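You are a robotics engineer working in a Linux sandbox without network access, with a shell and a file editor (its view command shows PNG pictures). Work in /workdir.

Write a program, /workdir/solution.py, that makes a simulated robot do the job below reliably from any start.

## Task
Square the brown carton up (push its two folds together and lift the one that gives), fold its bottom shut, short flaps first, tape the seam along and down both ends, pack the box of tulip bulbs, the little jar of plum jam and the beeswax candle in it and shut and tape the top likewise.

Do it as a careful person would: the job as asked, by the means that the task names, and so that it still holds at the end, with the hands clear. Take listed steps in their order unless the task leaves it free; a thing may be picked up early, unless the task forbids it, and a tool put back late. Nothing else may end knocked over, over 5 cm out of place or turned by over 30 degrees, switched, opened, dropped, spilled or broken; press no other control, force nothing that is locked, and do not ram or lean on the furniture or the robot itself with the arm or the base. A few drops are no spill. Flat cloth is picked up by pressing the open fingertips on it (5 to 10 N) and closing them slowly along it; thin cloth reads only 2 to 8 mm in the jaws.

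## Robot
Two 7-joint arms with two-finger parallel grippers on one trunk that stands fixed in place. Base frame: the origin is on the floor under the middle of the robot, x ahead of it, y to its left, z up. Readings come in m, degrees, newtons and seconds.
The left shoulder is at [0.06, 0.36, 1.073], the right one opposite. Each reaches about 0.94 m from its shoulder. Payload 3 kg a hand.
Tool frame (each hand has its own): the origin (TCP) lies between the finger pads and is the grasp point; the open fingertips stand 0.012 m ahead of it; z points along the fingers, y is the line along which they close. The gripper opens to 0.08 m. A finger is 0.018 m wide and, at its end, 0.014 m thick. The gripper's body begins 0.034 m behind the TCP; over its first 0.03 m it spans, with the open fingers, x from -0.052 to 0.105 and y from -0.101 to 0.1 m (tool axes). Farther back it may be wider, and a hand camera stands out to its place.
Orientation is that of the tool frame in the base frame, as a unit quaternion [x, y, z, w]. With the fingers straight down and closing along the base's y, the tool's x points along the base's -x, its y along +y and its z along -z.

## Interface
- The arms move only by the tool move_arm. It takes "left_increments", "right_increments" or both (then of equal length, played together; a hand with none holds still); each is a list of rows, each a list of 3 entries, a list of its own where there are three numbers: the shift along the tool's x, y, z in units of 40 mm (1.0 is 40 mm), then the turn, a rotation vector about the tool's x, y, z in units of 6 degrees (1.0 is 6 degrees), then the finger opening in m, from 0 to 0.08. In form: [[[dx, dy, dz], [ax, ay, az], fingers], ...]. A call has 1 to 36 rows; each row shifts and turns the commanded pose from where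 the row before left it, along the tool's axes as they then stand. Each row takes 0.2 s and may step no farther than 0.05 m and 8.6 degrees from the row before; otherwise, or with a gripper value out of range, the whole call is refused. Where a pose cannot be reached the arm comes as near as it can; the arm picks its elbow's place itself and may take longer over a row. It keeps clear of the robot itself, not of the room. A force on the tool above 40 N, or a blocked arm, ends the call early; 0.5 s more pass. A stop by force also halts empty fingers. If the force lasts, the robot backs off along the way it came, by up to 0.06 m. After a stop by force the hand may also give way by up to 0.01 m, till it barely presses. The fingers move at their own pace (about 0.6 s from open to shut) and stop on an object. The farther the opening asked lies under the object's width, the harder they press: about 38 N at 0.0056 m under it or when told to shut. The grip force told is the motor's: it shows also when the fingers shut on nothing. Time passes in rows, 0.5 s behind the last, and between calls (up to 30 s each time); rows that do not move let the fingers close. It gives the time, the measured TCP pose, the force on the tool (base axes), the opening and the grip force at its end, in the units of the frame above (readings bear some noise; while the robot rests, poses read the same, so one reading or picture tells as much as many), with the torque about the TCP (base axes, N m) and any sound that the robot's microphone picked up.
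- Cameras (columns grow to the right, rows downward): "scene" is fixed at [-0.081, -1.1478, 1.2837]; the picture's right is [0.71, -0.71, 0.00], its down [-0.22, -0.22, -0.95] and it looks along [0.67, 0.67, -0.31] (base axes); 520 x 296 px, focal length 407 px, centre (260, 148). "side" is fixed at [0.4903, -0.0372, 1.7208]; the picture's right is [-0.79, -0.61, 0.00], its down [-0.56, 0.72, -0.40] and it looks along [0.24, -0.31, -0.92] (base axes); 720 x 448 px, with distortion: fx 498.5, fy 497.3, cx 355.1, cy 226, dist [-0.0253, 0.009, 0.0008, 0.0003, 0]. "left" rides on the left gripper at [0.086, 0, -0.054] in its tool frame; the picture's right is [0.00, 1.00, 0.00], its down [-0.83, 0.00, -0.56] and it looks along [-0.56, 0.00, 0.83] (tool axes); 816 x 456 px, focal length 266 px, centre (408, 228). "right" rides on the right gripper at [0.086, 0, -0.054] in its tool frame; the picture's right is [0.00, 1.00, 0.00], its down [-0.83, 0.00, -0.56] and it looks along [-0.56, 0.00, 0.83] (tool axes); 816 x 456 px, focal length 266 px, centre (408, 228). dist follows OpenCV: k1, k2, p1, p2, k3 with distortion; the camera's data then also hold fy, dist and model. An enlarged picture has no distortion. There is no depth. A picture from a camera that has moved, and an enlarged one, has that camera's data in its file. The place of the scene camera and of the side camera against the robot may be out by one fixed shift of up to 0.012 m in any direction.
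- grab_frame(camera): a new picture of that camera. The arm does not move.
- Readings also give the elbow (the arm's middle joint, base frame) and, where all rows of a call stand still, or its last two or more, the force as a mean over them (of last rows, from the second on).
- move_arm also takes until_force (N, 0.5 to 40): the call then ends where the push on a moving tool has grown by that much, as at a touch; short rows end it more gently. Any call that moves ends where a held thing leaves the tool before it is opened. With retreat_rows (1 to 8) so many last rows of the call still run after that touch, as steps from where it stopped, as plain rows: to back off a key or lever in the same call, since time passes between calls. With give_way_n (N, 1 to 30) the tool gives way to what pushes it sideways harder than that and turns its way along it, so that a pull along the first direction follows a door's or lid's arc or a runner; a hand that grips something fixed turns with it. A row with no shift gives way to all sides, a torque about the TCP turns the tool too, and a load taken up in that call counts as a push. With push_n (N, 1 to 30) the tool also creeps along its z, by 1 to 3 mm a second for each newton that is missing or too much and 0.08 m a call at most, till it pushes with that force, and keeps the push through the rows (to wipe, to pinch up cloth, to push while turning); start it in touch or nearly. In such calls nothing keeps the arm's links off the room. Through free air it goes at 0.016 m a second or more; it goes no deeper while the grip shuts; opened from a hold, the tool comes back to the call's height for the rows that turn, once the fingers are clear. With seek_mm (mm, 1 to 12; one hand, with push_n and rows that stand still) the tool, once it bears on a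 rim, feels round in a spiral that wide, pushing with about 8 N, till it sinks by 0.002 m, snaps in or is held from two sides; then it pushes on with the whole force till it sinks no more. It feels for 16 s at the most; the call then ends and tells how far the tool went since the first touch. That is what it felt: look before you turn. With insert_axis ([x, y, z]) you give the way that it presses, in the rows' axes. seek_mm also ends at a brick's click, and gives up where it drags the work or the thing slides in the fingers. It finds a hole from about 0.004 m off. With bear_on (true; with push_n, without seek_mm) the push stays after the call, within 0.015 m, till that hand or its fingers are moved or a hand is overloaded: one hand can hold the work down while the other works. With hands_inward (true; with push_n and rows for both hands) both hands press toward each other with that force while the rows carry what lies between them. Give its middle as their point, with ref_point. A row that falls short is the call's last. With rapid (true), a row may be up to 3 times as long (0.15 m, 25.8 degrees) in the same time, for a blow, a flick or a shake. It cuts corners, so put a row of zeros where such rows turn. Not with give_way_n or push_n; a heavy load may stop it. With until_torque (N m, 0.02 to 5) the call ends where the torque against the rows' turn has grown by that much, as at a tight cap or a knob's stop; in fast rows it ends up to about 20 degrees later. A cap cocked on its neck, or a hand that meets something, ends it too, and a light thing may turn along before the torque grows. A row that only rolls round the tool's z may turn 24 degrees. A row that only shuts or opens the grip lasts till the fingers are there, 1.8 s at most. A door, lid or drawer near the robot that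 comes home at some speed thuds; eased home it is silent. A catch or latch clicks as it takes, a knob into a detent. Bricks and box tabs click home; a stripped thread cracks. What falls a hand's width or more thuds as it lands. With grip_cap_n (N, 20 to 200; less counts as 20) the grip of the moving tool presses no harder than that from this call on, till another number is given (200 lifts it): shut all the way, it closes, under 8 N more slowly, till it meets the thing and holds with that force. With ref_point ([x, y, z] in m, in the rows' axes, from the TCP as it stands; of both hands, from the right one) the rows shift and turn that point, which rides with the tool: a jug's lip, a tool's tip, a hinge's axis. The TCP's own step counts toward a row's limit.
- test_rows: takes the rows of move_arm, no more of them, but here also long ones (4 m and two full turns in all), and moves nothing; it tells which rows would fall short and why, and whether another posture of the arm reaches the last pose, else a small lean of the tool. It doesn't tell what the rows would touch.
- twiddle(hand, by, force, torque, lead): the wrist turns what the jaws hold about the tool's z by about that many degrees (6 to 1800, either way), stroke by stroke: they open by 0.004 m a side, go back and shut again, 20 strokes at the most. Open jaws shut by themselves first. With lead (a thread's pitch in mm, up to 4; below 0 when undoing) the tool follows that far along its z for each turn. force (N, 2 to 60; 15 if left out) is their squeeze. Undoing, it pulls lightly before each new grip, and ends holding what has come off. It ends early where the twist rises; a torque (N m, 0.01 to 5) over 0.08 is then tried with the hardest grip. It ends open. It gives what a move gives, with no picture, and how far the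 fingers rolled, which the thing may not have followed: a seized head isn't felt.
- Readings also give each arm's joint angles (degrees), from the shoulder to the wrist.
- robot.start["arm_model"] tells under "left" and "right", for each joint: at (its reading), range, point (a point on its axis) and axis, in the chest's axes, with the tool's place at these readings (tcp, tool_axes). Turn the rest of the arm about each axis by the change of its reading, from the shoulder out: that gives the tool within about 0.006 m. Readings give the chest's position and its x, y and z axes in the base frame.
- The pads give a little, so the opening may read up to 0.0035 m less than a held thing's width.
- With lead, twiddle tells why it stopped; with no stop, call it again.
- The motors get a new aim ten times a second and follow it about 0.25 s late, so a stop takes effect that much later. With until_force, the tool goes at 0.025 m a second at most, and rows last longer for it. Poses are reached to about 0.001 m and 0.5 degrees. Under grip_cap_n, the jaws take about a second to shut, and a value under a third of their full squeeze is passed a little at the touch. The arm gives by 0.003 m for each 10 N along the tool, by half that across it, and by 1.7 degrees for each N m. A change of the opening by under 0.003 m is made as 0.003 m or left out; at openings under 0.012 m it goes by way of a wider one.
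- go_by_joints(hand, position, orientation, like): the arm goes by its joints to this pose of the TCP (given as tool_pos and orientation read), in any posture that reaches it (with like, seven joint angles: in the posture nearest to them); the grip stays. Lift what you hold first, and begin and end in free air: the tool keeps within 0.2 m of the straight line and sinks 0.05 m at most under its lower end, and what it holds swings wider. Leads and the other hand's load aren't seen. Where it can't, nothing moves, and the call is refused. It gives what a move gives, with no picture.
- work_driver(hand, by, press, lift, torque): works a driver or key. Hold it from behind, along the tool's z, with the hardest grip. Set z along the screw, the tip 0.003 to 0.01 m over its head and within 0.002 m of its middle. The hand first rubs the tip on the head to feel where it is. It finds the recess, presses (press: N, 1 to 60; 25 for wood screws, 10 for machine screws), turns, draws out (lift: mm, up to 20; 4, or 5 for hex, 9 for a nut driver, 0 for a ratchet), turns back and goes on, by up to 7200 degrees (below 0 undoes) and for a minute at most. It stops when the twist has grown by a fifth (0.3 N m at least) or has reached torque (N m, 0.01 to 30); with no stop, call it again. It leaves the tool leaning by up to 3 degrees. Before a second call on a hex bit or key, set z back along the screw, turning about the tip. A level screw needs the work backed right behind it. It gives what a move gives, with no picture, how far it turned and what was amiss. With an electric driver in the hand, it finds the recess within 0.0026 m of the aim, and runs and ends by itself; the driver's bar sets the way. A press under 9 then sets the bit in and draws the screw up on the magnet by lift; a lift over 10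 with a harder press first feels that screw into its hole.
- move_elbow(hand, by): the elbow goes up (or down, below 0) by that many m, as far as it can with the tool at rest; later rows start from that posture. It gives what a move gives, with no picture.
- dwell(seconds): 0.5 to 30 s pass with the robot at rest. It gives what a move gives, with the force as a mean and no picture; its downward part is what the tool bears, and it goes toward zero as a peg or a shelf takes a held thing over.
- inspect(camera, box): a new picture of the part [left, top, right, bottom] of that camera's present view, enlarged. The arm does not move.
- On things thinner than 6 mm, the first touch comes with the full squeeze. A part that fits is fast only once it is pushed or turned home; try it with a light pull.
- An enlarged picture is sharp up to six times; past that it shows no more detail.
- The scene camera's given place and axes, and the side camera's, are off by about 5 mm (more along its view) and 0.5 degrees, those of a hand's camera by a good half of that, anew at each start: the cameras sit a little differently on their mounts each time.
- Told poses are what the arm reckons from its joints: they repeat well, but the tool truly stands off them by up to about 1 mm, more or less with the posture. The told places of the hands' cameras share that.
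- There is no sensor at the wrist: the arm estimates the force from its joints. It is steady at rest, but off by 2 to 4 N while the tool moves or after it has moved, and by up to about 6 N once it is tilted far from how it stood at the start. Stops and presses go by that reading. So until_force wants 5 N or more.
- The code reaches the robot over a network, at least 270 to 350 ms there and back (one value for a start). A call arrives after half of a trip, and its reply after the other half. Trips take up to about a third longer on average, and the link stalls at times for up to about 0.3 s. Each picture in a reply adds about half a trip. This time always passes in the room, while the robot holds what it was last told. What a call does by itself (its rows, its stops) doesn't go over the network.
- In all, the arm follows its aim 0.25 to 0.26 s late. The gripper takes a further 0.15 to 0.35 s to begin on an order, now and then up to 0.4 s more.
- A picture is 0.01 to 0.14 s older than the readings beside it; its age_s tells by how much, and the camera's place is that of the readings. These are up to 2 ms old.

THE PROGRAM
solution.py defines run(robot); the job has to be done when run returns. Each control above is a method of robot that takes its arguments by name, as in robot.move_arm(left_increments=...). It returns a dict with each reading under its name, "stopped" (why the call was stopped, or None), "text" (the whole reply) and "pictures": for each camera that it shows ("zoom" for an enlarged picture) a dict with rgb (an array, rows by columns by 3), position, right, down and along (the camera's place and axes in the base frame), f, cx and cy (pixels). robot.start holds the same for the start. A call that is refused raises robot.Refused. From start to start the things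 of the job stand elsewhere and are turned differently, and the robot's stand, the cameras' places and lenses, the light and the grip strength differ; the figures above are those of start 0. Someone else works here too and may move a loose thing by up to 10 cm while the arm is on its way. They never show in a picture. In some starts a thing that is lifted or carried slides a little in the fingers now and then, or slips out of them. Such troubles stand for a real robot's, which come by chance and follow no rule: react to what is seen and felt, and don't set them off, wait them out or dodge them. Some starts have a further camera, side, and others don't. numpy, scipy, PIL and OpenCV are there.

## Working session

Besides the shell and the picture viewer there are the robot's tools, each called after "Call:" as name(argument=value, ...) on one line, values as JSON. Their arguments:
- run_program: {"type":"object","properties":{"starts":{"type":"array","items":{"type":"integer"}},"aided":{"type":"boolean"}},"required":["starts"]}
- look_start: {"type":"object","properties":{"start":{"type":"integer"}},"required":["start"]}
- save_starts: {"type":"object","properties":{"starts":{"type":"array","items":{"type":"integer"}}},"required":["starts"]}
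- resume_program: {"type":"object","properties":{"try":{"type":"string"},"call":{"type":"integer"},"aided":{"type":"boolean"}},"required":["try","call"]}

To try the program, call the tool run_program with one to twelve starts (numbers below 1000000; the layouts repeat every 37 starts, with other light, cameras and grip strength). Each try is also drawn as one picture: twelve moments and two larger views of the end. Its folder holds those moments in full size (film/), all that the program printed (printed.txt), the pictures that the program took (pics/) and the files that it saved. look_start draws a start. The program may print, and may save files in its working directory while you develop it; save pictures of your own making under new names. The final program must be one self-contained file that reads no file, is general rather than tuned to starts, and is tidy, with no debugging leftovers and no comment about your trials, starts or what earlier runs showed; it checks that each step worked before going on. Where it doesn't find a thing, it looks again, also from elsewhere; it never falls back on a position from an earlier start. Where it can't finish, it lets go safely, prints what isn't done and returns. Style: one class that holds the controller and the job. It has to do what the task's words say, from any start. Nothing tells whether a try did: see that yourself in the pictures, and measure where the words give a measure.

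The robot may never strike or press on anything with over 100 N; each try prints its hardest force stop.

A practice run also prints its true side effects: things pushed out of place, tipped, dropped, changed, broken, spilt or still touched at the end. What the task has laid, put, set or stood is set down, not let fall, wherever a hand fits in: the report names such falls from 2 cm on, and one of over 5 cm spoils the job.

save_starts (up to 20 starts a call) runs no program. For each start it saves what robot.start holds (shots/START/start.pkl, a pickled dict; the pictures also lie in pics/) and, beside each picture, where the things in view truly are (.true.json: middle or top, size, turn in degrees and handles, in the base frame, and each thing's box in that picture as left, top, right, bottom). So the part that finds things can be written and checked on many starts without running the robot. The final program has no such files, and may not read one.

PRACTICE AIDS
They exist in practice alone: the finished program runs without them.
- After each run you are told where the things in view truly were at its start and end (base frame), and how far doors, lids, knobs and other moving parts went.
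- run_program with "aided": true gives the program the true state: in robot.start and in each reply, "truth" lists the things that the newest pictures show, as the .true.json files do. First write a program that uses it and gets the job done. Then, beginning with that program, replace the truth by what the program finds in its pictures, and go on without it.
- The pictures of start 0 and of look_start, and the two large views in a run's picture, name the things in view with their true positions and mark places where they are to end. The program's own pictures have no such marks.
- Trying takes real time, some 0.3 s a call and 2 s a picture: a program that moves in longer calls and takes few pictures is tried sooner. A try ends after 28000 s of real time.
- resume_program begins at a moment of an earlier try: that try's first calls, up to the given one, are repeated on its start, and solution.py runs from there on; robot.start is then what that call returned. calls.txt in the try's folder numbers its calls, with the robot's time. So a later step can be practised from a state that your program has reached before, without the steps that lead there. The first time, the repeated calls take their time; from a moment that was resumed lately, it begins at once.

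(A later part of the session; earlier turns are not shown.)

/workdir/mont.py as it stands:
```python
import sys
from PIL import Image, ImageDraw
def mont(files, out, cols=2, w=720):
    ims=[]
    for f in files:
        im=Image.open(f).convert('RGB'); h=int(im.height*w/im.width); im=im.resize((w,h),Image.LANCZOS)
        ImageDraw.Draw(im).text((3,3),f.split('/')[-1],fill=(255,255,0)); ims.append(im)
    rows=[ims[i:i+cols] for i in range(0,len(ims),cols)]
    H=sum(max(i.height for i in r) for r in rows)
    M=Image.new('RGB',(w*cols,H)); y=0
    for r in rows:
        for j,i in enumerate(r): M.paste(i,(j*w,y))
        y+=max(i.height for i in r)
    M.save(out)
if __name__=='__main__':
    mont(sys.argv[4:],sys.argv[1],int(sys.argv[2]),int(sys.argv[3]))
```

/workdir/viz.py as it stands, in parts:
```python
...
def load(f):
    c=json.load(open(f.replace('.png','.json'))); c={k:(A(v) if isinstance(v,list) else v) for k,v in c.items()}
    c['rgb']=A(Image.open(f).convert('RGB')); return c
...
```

```bash
cd /workdir && ./lg 's/ b\[LRFB[^]]*\]//; s/ T([^)]*)//g; s/ p([^)]*)//g; s/ t90 wall 87//; s/.size.*yaw//; s/.box.:.*//' 200; d=runs/046_start0/pics; python3 mont.py tmp/m.png 3 520 $(ls $d/*zoom.png | tail -6)
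```

```text
04:03
runs/046_start0
#1 t449 goto |L e(1 -1 1) F(-0.8 -1.2 -0.6) g40.2 >> ton(617 -192 820) y158.0 t[LRFB -68 -67 -73 -72]
#2 t453 goto |R e(-2 1 1) F(1.6 -2.2 -0.6) g80.0 >> ton(617 -192 820) y158.0 t[LRFB -68 -67 -73 -72]
#3 t455 at |R e(-2 1 4)/0.7 F(2.1 -0.6 8.4) g80.0 >> ton(617 -191 822) y158.0 t91 wall 87 t[LRFB -68 -67 -73 -103]
#4 t457 grip |R e(-2 1 4)/0.9 F(2.1 -0.7 6.2) g50.7 >> ton(617 -191 822) y158.0 t91 wall 87 t[LRFB -68 -67 -73 -103]
#5 t462 over |R e(-2 1 1) F(1.1 -1.1 -1.2) g50.6 >> ton(619 -191 820) y159.0 t[LRFB -68 -66 -73 -72]
#6 t464 low |R e(-1 1 0) F(0.6 -0.5 1.6) g50.6 >> ton(619 -191 820) y159.0 t[LRFB -68 -66 -73 -72]
{'name': 'box of tulip bulbs', 'centre': [0.676, -0.138, 0.81], ': 69.0, 'tilt': 12, 'foot_top_z': [0.783, 0.837]}
#7 t466 down |R e(-2 1 1)/0.7 F(0.3 -1.8 3.5) g50.6 >> ton(619 -191 820) y159.0 t[LRFB -68 -66 -88 -72]
{'name': 'box of tulip bulbs', 'centre': [0.676, -0.138, 0.801], ': 70.0, 'tilt': 12, 'foot_top_z': [0.775, 0.827]}
#10 t468 grip |R e(-2 1 1) F(1.6 -0.3 3.7) g63.8 >> ton(619 -191 820) y159.0 t[LRFB -68 -66 -89 -72]
#11 t471  |R e(-1 1 1) F(0.5 -0.1 -1.5) g63.7 >> ton(619 -191 820) y159.0 t[LRFB -68 -66 -74 -72]
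{'name': 'box of tulip bulbs', 'centre': [0.68, -0.14, 0.798], ': 70.0, 'tilt': 0, 'foot_top_z': [0.777, 0.819]}
#12 t474 goto |R e(-1 0 1) F(1.5 -0.8 -0.7) g63.7 >> ton(619 -191 820) y159.0 t[LRFB -68 -66 -74 ?]
#13 t478 goto |L e(0 -0 -1) F(-1.5 -0.1 0.3) g80.0 >> ton(619 -191 820) y159.0 t[LRFB -68 -66 -74 -72]
#14 t479 at |L e(0 -0 0) F(-0.2 0.3 0.0) g80.0 >> ton(619 -191 820) y159.0 t[LRFB -68 ? ? -72]
#15 t482 grip |L e(0 -0 -0) F(0.3 0.2 -0.7) g46.9 >> ton(619 -191 820) y159.0 t[LRFB -68 ? ? -72]
#16 t487 over |L e(-0 1 -1) F(-0.3 0.3 -1.4) g46.9 >> ton(619 -191 820) y159.0 t[LRFB -68 -66 -74 -72]
#17 t489 low |L e(-0 1 -1) F(-0.9 0.5 -0.7) g46.9 >> ton(619 -191 820) y159.0 t[LRFB -68 -66 -73 -73]
{'name': 'beeswax candle', 'centre': [0.615, -0.078, 0.818], ': -83.0, 'tilt': 10, 'foot_top_z': [0.786, 0.85]}
#18 t491 down |L e(0 1 -1) F(-0.2 -0.3 2.3) g46.9 >> ton(619 -191 820) y159.0 t[LRFB -68 -66 -73 -82]
{'name': 'beeswax candle', 'centre': [0.615, -0.078, 0.808], ': -83.0, 'tilt': 10, 'foot_top_z': [0.776, 0.84]}
#20 t493 grip |L e(0 1 -1)/0.6 F(0.0 0.1 2.8) g60.0 >> ton(619 -191 820) y159.0 t[LRFB -68 -66 -73 -82]
#21 t496  |L e(-0 0 -1) F(-1.4 -0.4 -1.6) g59.8 >> ton(619 -191 820) y159.0 t[LRFB -68 -66 -73 -72]
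{'name': 'beeswax candle', 'centre': [0.612, -0.076, 0.804], ': -82.0, 'tilt': 0, 'foot_top_z': [0.777, 0.831]}
#22 t499 goto |L e(0 0 1) F(-0.6 -0.8 -0.1) g59.8 >> ton(619 -191 820) y159.0 t[LRFB -68 -66 -73 ?]
#23 t502 goto |R e(-0 0 1) F(2.1 0.6 -0.5) g79.5 >> ton(619 -191 820) y159.0 t90 wall ? t[LRFB ? ? -73 ?]
#24 t504 at |R e(0 0 0) F(-0.4 0.4 0.2) g79.5 >> ton(619 -191 820) y159.0 t90 wall ? t[LRFB ? ? -73 ?]
#25 t506 grip |R e(-0 1 1) F(0.1 -0.4 0.3) g51.7 >> ton(619 -191 820) y159.0 t90 wall ? t[LRFB ? ? -73 ?]
#26 t513 over |R e(-1 1 1) F(0.0 -1.3 -0.7) g50.7 >> ton(619 -191 820) y159.0 t[LRFB -68 -66 -73 -72]
#27 t515 low |R e(-2 1 1) F(-0.2 -0.2 -0.7) g50.7 >> ton(619 -191 820) y159.0 t[LRFB -68 -66 -73 -72]
{'name': 'little jar of plum jam', 'centre': [0.588, -0.138, 0.819], ': -91.0, 'tilt': 3, 'foot_top_z': [0.784, 0.855]}
#28 t517 down |R e(-1 0 3) F(-0.2 -2.1 4.1) g50.7 >> ton(619 -191 820) y159.0 t[LRFB -68 -66 -73 -72]
{'name': 'little jar of plum jam', 'centre': [0.588, -0.138, 0.812], ': -91.0, 'tilt': 3, 'foot_top_z': [0.776, 0.848]}
#30 t519 grip |R e(-2 0 4) F(0.4 -1.0 1.2) g65.8 >> ton(619 -191 820) y159.0 t[LRFB -68 -66 -73 -72]
#31 t522  |R e(-1 0 1) F(1.1 -0.2 -1.4) g65.8 >> ton(619 -191 820) y159.0 t[LRFB -68 -66 -73 -72]
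{'name': 'little jar of plum jam', 'centre': [0.586, -0.138, 0.811], ': -91.0, 'tilt': 0, 'foot_top_z': [0.777, 0.845]}
#32 t524 goto |R e(-1 -0 1) F(0.6 1.1 -1.6) g65.8 >> ton(619 -191 820) y159.0 t[LRFB -68 -66 -73 ?]
#35 t530 goto |L e(0 1 -1) F(0.2 0.1 -0.4) g39.8 |R e(-1 1 1) F(0.3 -0.4 0.6) g39.7 >> ton(619 -191 820) y159.0 t[LRFB -68 -66 -73 -72]
#36 t532 near |L e(-1 1 -1) F(-1.0 -0.6 0.8) g39.8 |R e(-1 1 1) F(0.9 -0.7 2.1) g39.7 >> ton(619 -191 820) y159.0 t[LRFB -68 -66 -73 -72]
#37 t535 fold-30 |L e(-0 0 -2) F(-1.9 1.0 -0.4) g40.0 |R e(-1 1 2) F(2.8 -0.3 -2.0) g39.7 >> ton(619 -191 820) y159.0 t[LRFB -28 -29 -73 -72]
#38 t538 fold0 |L e(-0 0 -1) F(-3.2 0.3 0.0) g40.0 |R e(-1 1 1) F(3.3 -0.5 -0.3) g39.7 >> ton(618 -191 820) y159.0 t[LRFB 2 2 -73 -72]
#39 t540 fold50 |L e(0 1 -0) F(-0.7 1.3 3.2) g40.0 |R e(-2 1 2) F(1.4 -0.5 3.6) g39.7 >> ton(618 -190 820) y158.0 t[LRFB 50 51 -73 -72]
#40 t542 fold100 |L e(-1 1 0) F(0.4 0.3 5.8) g39.8 |R e(-1 1 3) F(-1.0 1.2 5.8) g39.7 >> ton(618 -190 820) y158.0 t[LRFB 96 100 -73 -72]
#41 t546 rest |L e(0 1 -1) F(0.0 -0.2 0.0) g39.8 |R e(-2 0 2) F(-0.5 -0.1 0.5) g39.7 >> ton(618 -190 820) y158.0 t[LRFB 33 40 -73 -72]
```

View /workdir/tmp/m.png

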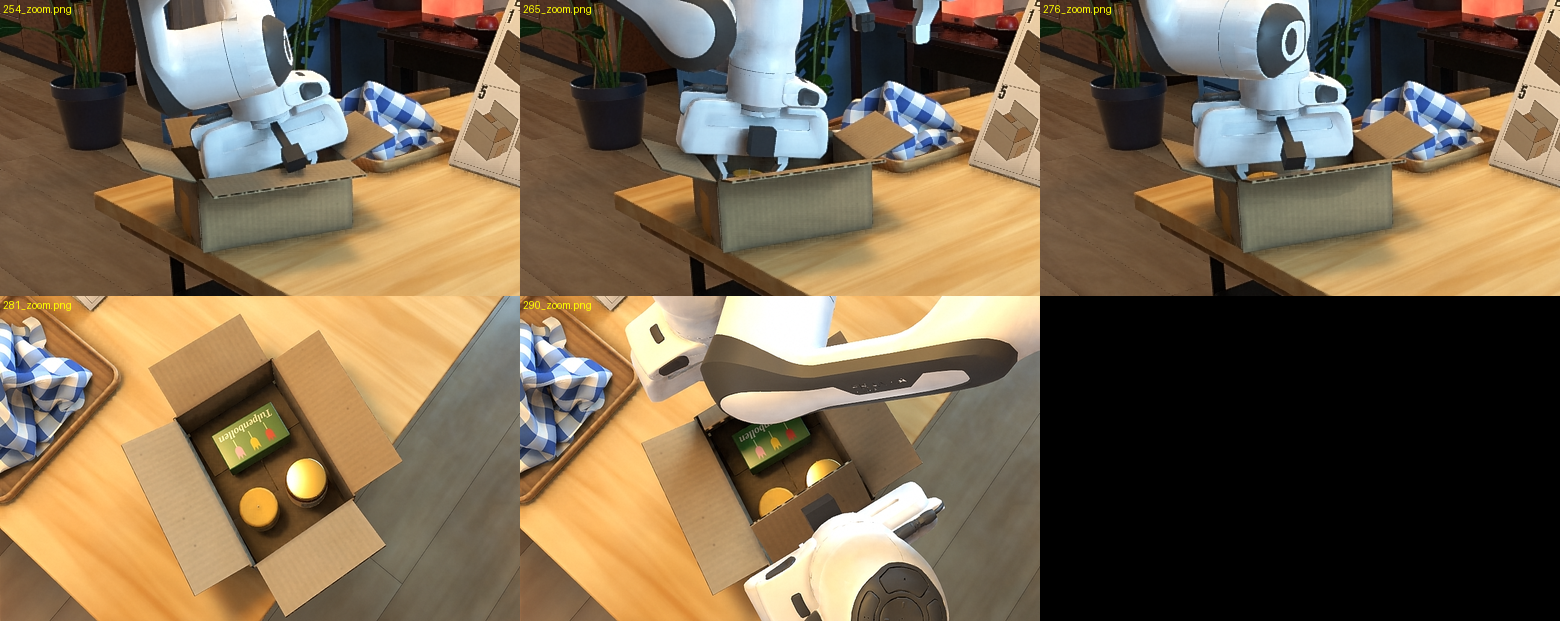

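```bash
cd /workdir && python3 - <<'EOF'
import json,glob,numpy as np,pickle
for s in range(37):
    T={}
    for f in glob.glob(f'shots/{s}/pics/*.true.json'):
        d=json.load(open(f))
        for t in d['things']: T[t['name']]=t
    c=T['brown carton']; y=np.radians(c['yaw']); m=np.array(c['centre'][:2])+0.07*np.array([np.cos(y),np.sin(y)])
    g=lambda n:(' '.join('%4.0f'%(1000*x) for x in T[n]['centre'][:2])) if n in T else '   ?    ?'
    st=pickle.load(open(f'shots/{s}/start.pkl','rb'))
    print('%2d mid %4.0f %4.0f yaw %4.0f | tul %s %4.0f | can %s | jar %s | gun %s %s | %s L%s R%s'%(s,*(1000*m),c['yaw'],g('box of tulip bulbs'),T['box of tulip bulbs']['yaw'],g('beeswax candle'),g('little jar of plum jam'),g('teal tape gun'),T.get('teal tape gun',{}).get('yaw'),'side' if 'side' in st['pictures'] else '    ',np.round(st['left_tool_pos'],2),np.round(st['right_tool_pos'],2)))
EOF
python3 mont.py tmp/m.png 6 320 $(for s in $(seq 1 36); do ls shots/$s/pics/000_scene.png; done)
```

```text
 0 mid  690 -350 yaw  -90 | tul  597  -59   96 | can  730 -100 | jar  690 -595 | gun    ?    ? None | side L[0.52 0.02 1.05] R[ 0.36 -0.41  1.06]
 1 mid  693 -285 yaw -102 | tul  594  -22  125 | can  737  -52 | jar  716 -522 | gun    ?    ? None | side L[0.48 0.04 1.04] R[ 0.5  -0.38  1.1 ]
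 2 mid  657 -315 yaw  -82 | tul  613  -58  -90 | can  707  -74 | jar  656 -539 | gun    ?    ? None | side L[ 0.48 -0.01  1.08] R[ 0.5  -0.47  1.03]
 3 mid  759 -359 yaw  -47 | tul  587    0  -97 | can  702  -65 | jar  675 -534 | gun  731 -666 6.0 | side L[ 0.62 -0.04  1.02] R[ 0.48 -0.46  1.04]
 4 mid  652 -283 yaw  -83 | tul  653  -19  -38 | can  760  -63 | jar  696 -525 | gun    ?    ? None | side L[0.44 0.54 1.06] R[ 0.47 -0.41  1.06]
 5 mid  681 -350 yaw  -98 | tul  613 -105  -45 | can  753  -65 | jar  685 -587 | gun    ?    ? None | side L[ 0.6  -0.01  1.04] R[ 0.43 -0.37  1.05]
 6 mid  771 -348 yaw  -67 | tul  603  -77   91 | can  742  -96 | jar  685 -591 | gun    ?    ? None | side L[0.33 0.04 1.12] R[ 0.48 -0.39  1.12]Traceback (most recent call last):
  File "<stdin>", line 7, in <module>
KeyError: 'brown carton'
```

View /workdir/tmp/m.png

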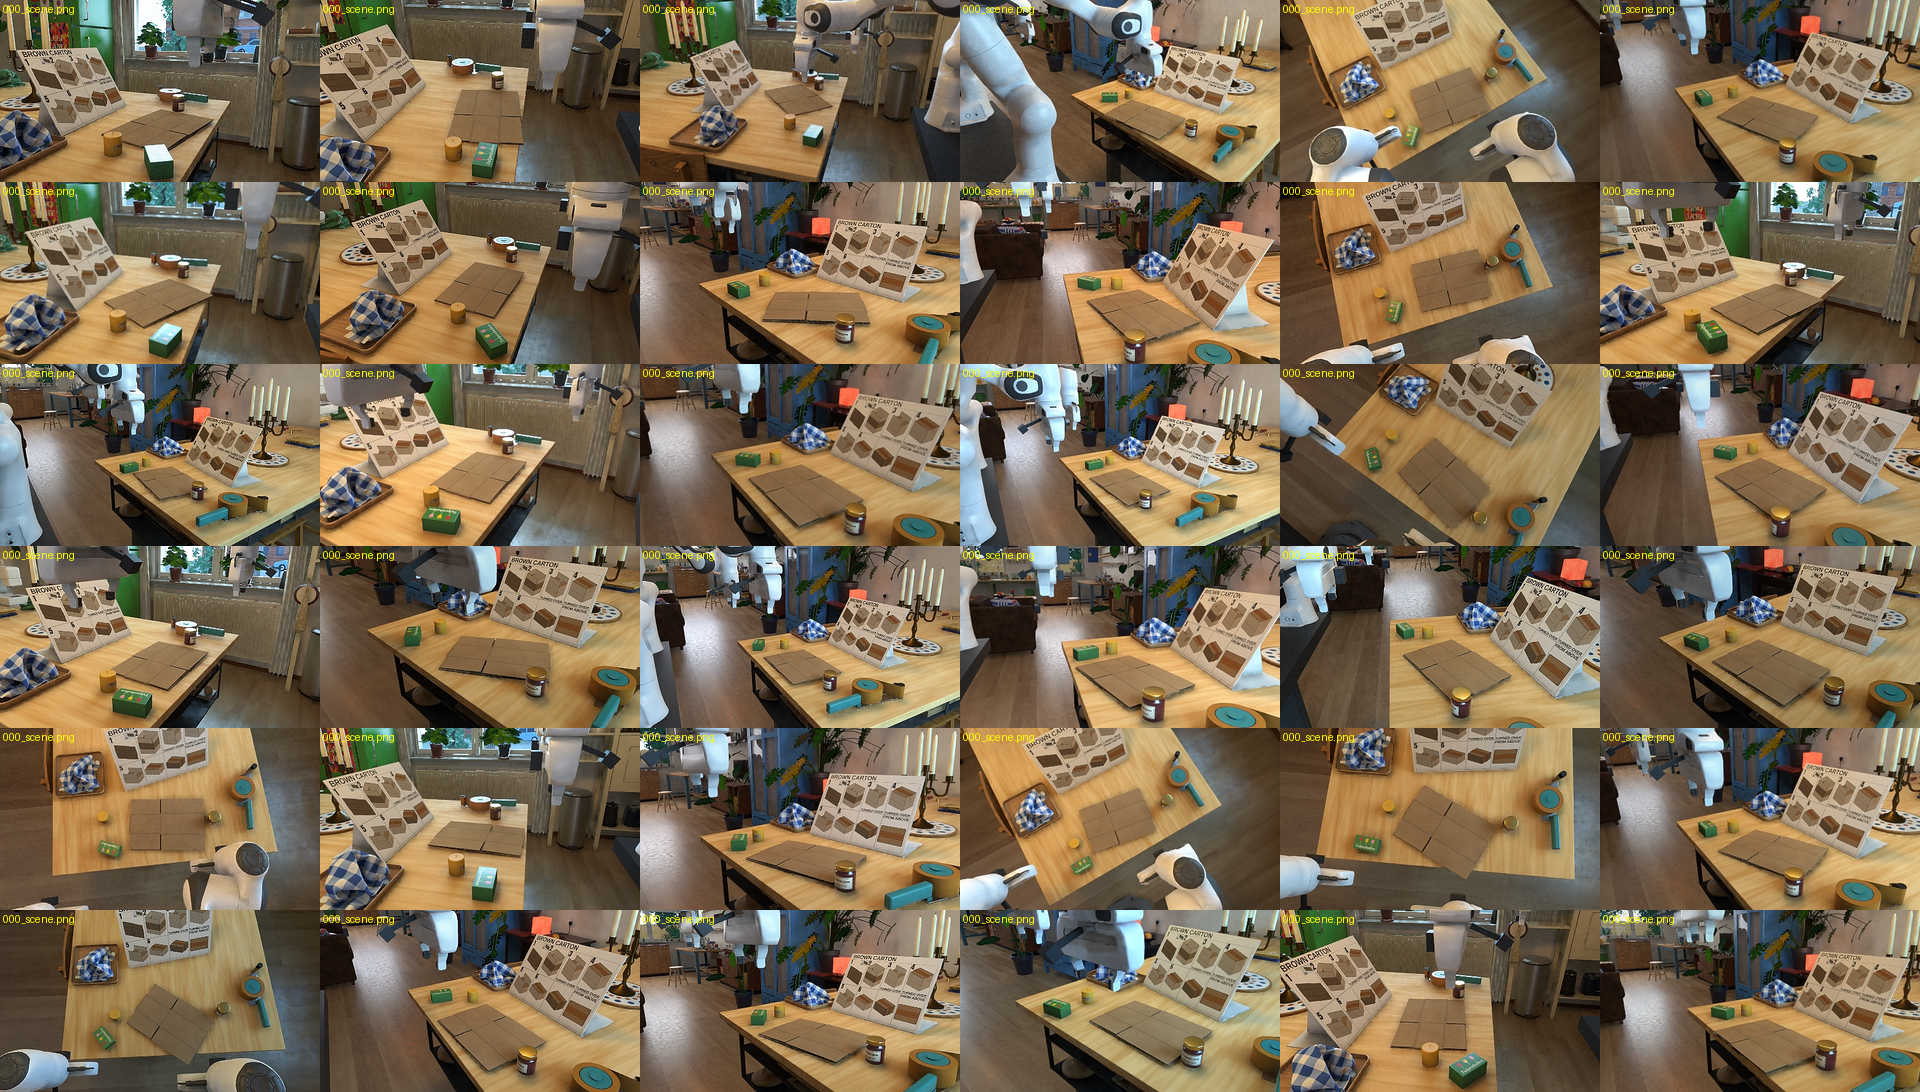

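```bash
cd /workdir && cat > truth.py <<'EOF'
import json,glob,numpy as np,pickle
def things(s):
    T={}
    for f in glob.glob(f'/workdir/shots/{s}/pics/*.true.json'):
        for t in json.load(open(f))['things']: T[t['name']]=t
    return T
def flat(T):
    w=T.get('brown carton back wall'); ax=np.array(w['axis'][:2])
    if 'brown carton' in T:
        c=T['brown carton']; y=np.radians(c['yaw']); return np.array(c['centre'][:2])+0.07*np.array([np.cos(y),np.sin(y)]),c['yaw']
    a=np.array(w['pivot'][:2])-w['centre'][:2]; a/=np.linalg.norm(a); return np.array(w['centre'][:2])-0.07*a,np.degrees(np.arctan2(a[1],a[0]))
if __name__=="__main__":
  for s in range(37):
    T=things(s); m,yaw=flat(T)
    g=lambda n:(' '.join('%4.0f'%(1000*x) for x in T[n]['centre'][:2])) if n in T else '   ?    ?'
    st=pickle.load(open(f'shots/{s}/start.pkl','rb'))
    print('%2d mid %4.0f %4.0f yaw %4.0f | tul %s %4.0f | can %s | jar %s | gun %s %s | %s L%s R%s'%(s,*(1000*m),yaw,g('box of tulip bulbs'),T['box of tulip bulbs']['yaw'],g('beeswax candle'),g('little jar of plum jam'),g('teal tape gun'),T.get('teal tape gun',{}).get('yaw',''),'s' if 'side' in st['pictures'] else '-',np.round(st['left_tool_pos'],2),np.round(st['right_tool_pos'],2)))
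EOF
python3 truth.py
```

```text
 0 mid  690 -350 yaw  -90 | tul  597  -59   96 | can  730 -100 | jar  690 -595 | gun    ?    ?  | s L[0.52 0.02 1.05] R[ 0.36 -0.41  1.06]
 1 mid  693 -285 yaw -102 | tul  594  -22  125 | can  737  -52 | jar  716 -522 | gun    ?    ?  | s L[0.48 0.04 1.04] R[ 0.5  -0.38  1.1 ]
 2 mid  657 -315 yaw  -82 | tul  613  -58  -90 | can  707  -74 | jar  656 -539 | gun    ?    ?  | s L[ 0.48 -0.01  1.08] R[ 0.5  -0.47  1.03]
 3 mid  759 -359 yaw  -47 | tul  587    0  -97 | can  702  -65 | jar  675 -534 | gun  731 -666 6.0 | s L[ 0.62 -0.04  1.02] R[ 0.48 -0.46  1.04]
 4 mid  652 -283 yaw  -83 | tul  653  -19  -38 | can  760  -63 | jar  696 -525 | gun    ?    ?  | s L[0.44 0.54 1.06] R[ 0.47 -0.41  1.06]
 5 mid  681 -350 yaw  -98 | tul  613 -105  -45 | can  753  -65 | jar  685 -587 | gun    ?    ?  | s L[ 0.6  -0.01  1.04] R[ 0.43 -0.37  1.05]Traceback (most recent call last):
  File "/workdir/truth.py", line 14, in <module>
    T=things(s); m,yaw=flat(T)
                       ~~~~^^^
  File "/workdir/truth.py", line 8, in flat
    w=T.get('brown carton back wall'); ax=np.array(w['axis'][:2])
                                                   ~^^^^^^^^
TypeError: 'NoneType' object is not subscriptable
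```

```bash
cd /workdir && python3 - <<'EOF'
s=open('truth.py').read()
s=s.replace("w=T.get('brown carton back wall'); ax=np.array(w['axis'][:2])","w=T.get('brown carton back wall')")
s=s.replace("    a=np.array(w['pivot']","""    if w is None:
        w=T['brown carton left wall']; a=np.array(w['pivot'][:2])-w['centre'][:2]; a/=np.linalg.norm(a); return np.array(w['centre'][:2])+0.1*a,np.degrees(np.arctan2(a[1],a[0]))
    a=np.array(w['pivot']""")
open('truth.py','w').write(s)
EOF
python3 truth.py 2>&1 | tail -32
```

```text
 5 mid  681 -350 yaw  -98 | tul  613 -105  -45 | can  753  -65 | jar  685 -587 | gun    ?    ?  | s L[ 0.6  -0.01  1.04] R[ 0.43 -0.37  1.05]
 6 mid  771 -348 yaw  -67 | tul  603  -77   91 | can  742  -96 | jar  685 -591 | gun    ?    ?  | s L[0.33 0.04 1.12] R[ 0.48 -0.39  1.12]
 7 mid  698 -269 yaw -119 | tul  586   -4   79 | can  746  -40 | jar  677 -545 | gun    ?    ?  | s L[0.41 0.06 1.09] R[ 0.45 -0.44  1.12]
 8 mid  730 -273 yaw  -94 | tul  595   16  -40 | can  730  -50 | jar  690 -545 | gun    ?    ?  | s L[0.41 0.03 1.05] R[ 0.44 -0.37  1.03]
 9 mid  748 -325 yaw  -47 | tul  602  -37   90 | can  740  -17 | jar  661 -521 | gun    ?    ?  | s L[ 0.57 -0.02  1.04] R[ 0.37 -0.4   1.13]
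10 mid  744 -315 yaw  -77 | tul  627  -31  -49 | can  737  -74 | jar  653 -547 | gun    ?    ?  | s L[0.48 0.01 1.1 ] R[ 0.43 -0.35  1.12]
11 mid  704 -343 yaw  -93 | tul  635  -53  -28 | can  732  -15 | jar  720 -545 | gun    ?    ?  | s L[ 0.48 -0.02  1.12] R[ 0.4  -0.33  1.1 ]
12 mid  655 -297 yaw -101 | tul  651   -9  156 | can  752  -34 | jar  690 -532 | gun    ?    ?  | s L[0.57 0.1  1.09] R[ 0.42 -0.31  1.05]
13 mid  706 -321 yaw  -98 | tul  621  -87 -178 | can  737  -72 | jar  710 -532 | gun    ?    ?  | s L[ 0.49 -0.01  1.13] R[ 0.46 -0.4   1.07]
14 mid  690 -300 yaw  -90 | tul  638   21   17 | can  730  -50 | jar  690 -545 | gun    ?    ?  | s L[0.67 0.12 1.09] R[ 0.39 -0.37  1.02]
15 mid  690 -350 yaw  -90 | tul  629  -51  131 | can  730 -100 | jar  690 -595 | gun    ?    ?  | s L[0.66 0.03 1.04] R[ 0.47 -0.4   1.08]
16 mid  708 -332 yaw  -84 | tul  656  -54    2 | can  760  -35 | jar  675 -533 | gun    ?    ?  | s L[ 0.55 -0.02  1.02] R[ 0.35 -0.39  1.04]
17 mid  708 -333 yaw -100 | tul  608  -27 -128 | can  740  -28 | jar  657 -539 | gun    ?    ?  | s L[ 0.55 -0.    1.11] R[ 0.49 -0.47  1.11]
18 mid  740 -319 yaw  -66 | tul  636  -48  138 | can  763  -42 | jar  697 -549 | gun    ?    ?  | s L[0.57 0.   1.12] R[ 0.53 -0.43  1.07]
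19 mid  690 -350 yaw  -90 | tul  607  -57   13 | can  730 -100 | jar  690 -595 | gun  731 -725 0.0 | s L[0.63 0.02 1.07] R[ 0.47 -0.51  1.04]
20 mid  750 -347 yaw  -59 | tul  614  -36   52 | can  735  -47 | jar  681 -541 | gun    ?    ?  | s L[ 0.66 -0.    1.02] R[ 0.48 -0.45  1.06]
21 mid  690 -300 yaw  -90 | tul  603   15 -121 | can  730  -50 | jar  690 -545 | gun    ?    ?  | s L[0.48 0.06 1.03] R[ 0.46 -0.47  1.1 ]
22 mid  701 -311 yaw  -75 | tul  602  -79   14 | can  715  -53 | jar  676 -541 | gun    ?    ?  | s L[ 0.48 -0.01  1.03] R[ 0.45 -0.48  1.07]
23 mid  756 -292 yaw  -67 | tul  601    5  -70 | can  699  -39 | jar  726 -522 | gun    ?    ?  | s L[0.48 0.03 1.11] R[ 0.4  -0.37  1.07]
24 mid  690 -300 yaw  -90 | tul  602   12  100 | can  730  -50 | jar  690 -545 | gun    ?    ?  | s L[0.56 0.03 1.02] R[ 0.39 -0.37  1.09]
25 mid  706 -323 yaw  -96 | tul  618  -61   69 | can  762  -41 | jar  705 -528 | gun    ?    ?  | s L[0.41 0.05 1.05] R[ 0.5  -0.47  1.02]
26 mid  710 -317 yaw   -2 | tul  632  -10   91 | can  730  -73 | jar  680 -536 | gun  744 -679 6.0 | s L[0.48 0.   1.05] R[ 0.48 -0.45  1.05]
27 mid  726 -315 yaw  -74 | tul  606  -55   58 | can  702  -30 | jar  680 -533 | gun    ?    ?  | s L[0.48 0.   1.06] R[ 0.39 -0.38  1.04]
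28 mid  731 -288 yaw  -99 | tul  620  -30  -90 | can  730  -50 | jar  690 -545 | gun    ?    ?  | s L[0.68 0.13 1.08] R[ 0.48 -0.33  1.02]
29 mid  675 -289 yaw -116 | tul  595   -1  -97 | can  746  -66 | jar  717 -534 | gun    ?    ?  | s L[0.48 0.04 1.03] R[ 0.43 -0.33  1.12]
30 mid  748 -303 yaw  -68 | tul  608  -13  -90 | can  708  -60 | jar  663 -524 | gun    ?    ?  | s L[0.41 0.06 1.06] R[ 0.46 -0.39  1.06]
31 mid  680 -294 yaw -126 | tul  617    6   38 | can  716  -43 | jar  719 -530 | gun    ?    ?  | s L[0.48 0.05 1.03] R[ 0.44 -0.38  1.12]
32 mid  680 -315 yaw  -86 | tul  635   10  -12 | can  751  -74 | jar  676 -530 | gun    ?    ?  | s L[ 0.63 -0.01  1.03] R[ 0.48 -0.4   1.1 ]
33 mid  698 -310 yaw  -78 | tul  619  -41   53 | can  729  -27 | jar  726 -545 | gun    ?    ?  | s L[0.41 0.04 1.09] R[ 0.41 -0.44  1.07]
34 mid  738 -380 yaw  -92 | tul  588  -75  101 | can  727  -82 | jar  676 -574 | gun    ?    ?  | s L[ 0.55 -0.04  1.05] R[ 0.45 -0.46  1.04]
35 mid  749 -295 yaw  -84 | tul  607  -33 -131 | can  715  -70 | jar  676 -530 | gun    ?    ?  | s L[ 0.65 -0.    1.07] R[ 0.47 -0.47  1.12]
36 mid  642 -320 yaw  -89 | tul  622  -13  -66 | can  720  -45 | jar  688 -534 | gun    ?    ?  | s L[ 0.48 -0.02  1.1 ] R[ 0.43 -0.34  1.11]
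```

```bash
cd /workdir && for r in 017 018 019 020; do echo "=== $r"; head -3 runs/${r}_start0/calls.txt | tail -1; wc -l runs/${r}_start0/calls.txt; done; sed -n '/^def go/,$p' runs/020_start0/solution.py; cut -c1-250 runs/020_start0/log.txt | sed 's/ T([^)]*)//g; s/ b\[.*//'
```

```text
=== 017
3 9.7 s move_arm
47 runs/017_start0/calls.txt
=== 018
3 9.7 s move_arm
46 runs/018_start0/calls.txt
=== 019
3 9.7 s move_arm
40 runs/019_start0/calls.txt
=== 020
3 9.7 s move_arm
51 runs/020_start0/calls.txt
def go(b):
    robot=b.robot; b.show=True
    c=b.T("brown carton"); yaw=np.radians(c["yaw"]); a=A([np.cos(yaw),np.sin(yaw),0]); C=A([*c["centre"][:2],0.77]); bb=np.cross(Z,a)
    g=0.024; b.g["right"]=g; b.g["left"]=0
    def pose(al,pre):
        x=np.radians(al); t=np.radians(np.interp(al,[38,60,90,120,170],[35,35,48,62,85]))
        z=-a*np.cos(t)-Z*np.sin(t); bis=-a*np.cos(x/2)-Z*np.sin(x/2)
        depth=g/2/np.tan(x/2)-0.0035/np.sin(x/2)
        return C+0.1*a+Z*0.0035+0.14*(a*np.cos(x)+Z*np.sin(x))+bis*(depth+pre)-z*0.012, frame(z,-bb), g
    b.move(right=pose(85,0.008),v=0.005,tag="in",soft=True)
    b.move(left=[(b.cmd["left"][0]-a*0.03+Z*0.01,None),(b.cmd["left"][0]-a*0.05+Z*0.25,None)],tag="Laway",soft=True)
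    for als in ([90,95,100],[105,110,115,120],[125,130,135,140],[145,150,155,160],[165,170]):
        r=b.move(right=[pose(x,0.006) for x in als],v=0.01,w=3,tag="arc%d"%als[-1],hold=2,soft=True)
        if np.linalg.norm(b.force("right"))>20: break
    b.look("scene",C+Z*0.07,0.2)
    e=als[-1]
    b.move(right=[pose(x,0.003-0.0006*max(0,110-x)) for x in np.arange(e,69,-10)],v=0.015,w=3,tag="back",soft=True)
    b.shift("right",Z*0.06+a*0.05,v=0.01,tag="release",soft=True)
    b.take(robot.dwell(seconds=2)); b.log("dwell",[])
    b.look("scene",C+Z*0.07,0.2)
    b.take(robot.dwell(seconds=10)); b.log("dwell",[])
#1 t94 in |R p(669 -306 917) e(0 -2 6) F(0.2 -4.3 9.9) g24.5 >> ton(686 -197 772) y-99.0 t0 wall 86
#2 t96 Laway |L p(712 -32 1037) e(0 0 0) F(0.7 -2.1 0.8) g0.0 >> ton(686 -197 772) y-99.0 t0 wall 87
#3 t99 arc100 |R p(675 -272 916) e(1 -0 4) F(1.8 -1.9 7.1) g25.1 >> ton(686 -197 772) y-99.0 t0 wall 101
#4 t101 arc120 |R p(678 -251 912) e(-4 -23 15)/5.5 F(0.8 -2.3 0.4) g23.8 STOP row 4 (right hand): the held thing left the tool; the commanded  >> ton(686 -195 772) y-99.0 t0 wall 110
#5 t104 arc140 |R p(690 -197 883) e(3 -5 14)/1.0 F(-4.5 -10.5 26.4) g23.8 >> ton(691 -193 772) y-99.0 t0 wall 135
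#8 t109 back |R p(660 -360 918) e(0 -0 -1) F(3.2 0.8 -0.8) g23.7 >> ton(687 -199 772) y-99.0 t0 wall 86
#9 t111 release |R p(652 -410 977) e(-0 -0 -1) F(1.5 0.6 -1.6) g23.7 >> ton(687 -199 772) y-99.0 t0 wall 86
#10 t114 dwell >> ton(687 -199 772) y-99.0 t0 wall 86
#12 t125 dwell >> ton(687 -199 772) y-99.0 t0 wall 86
```

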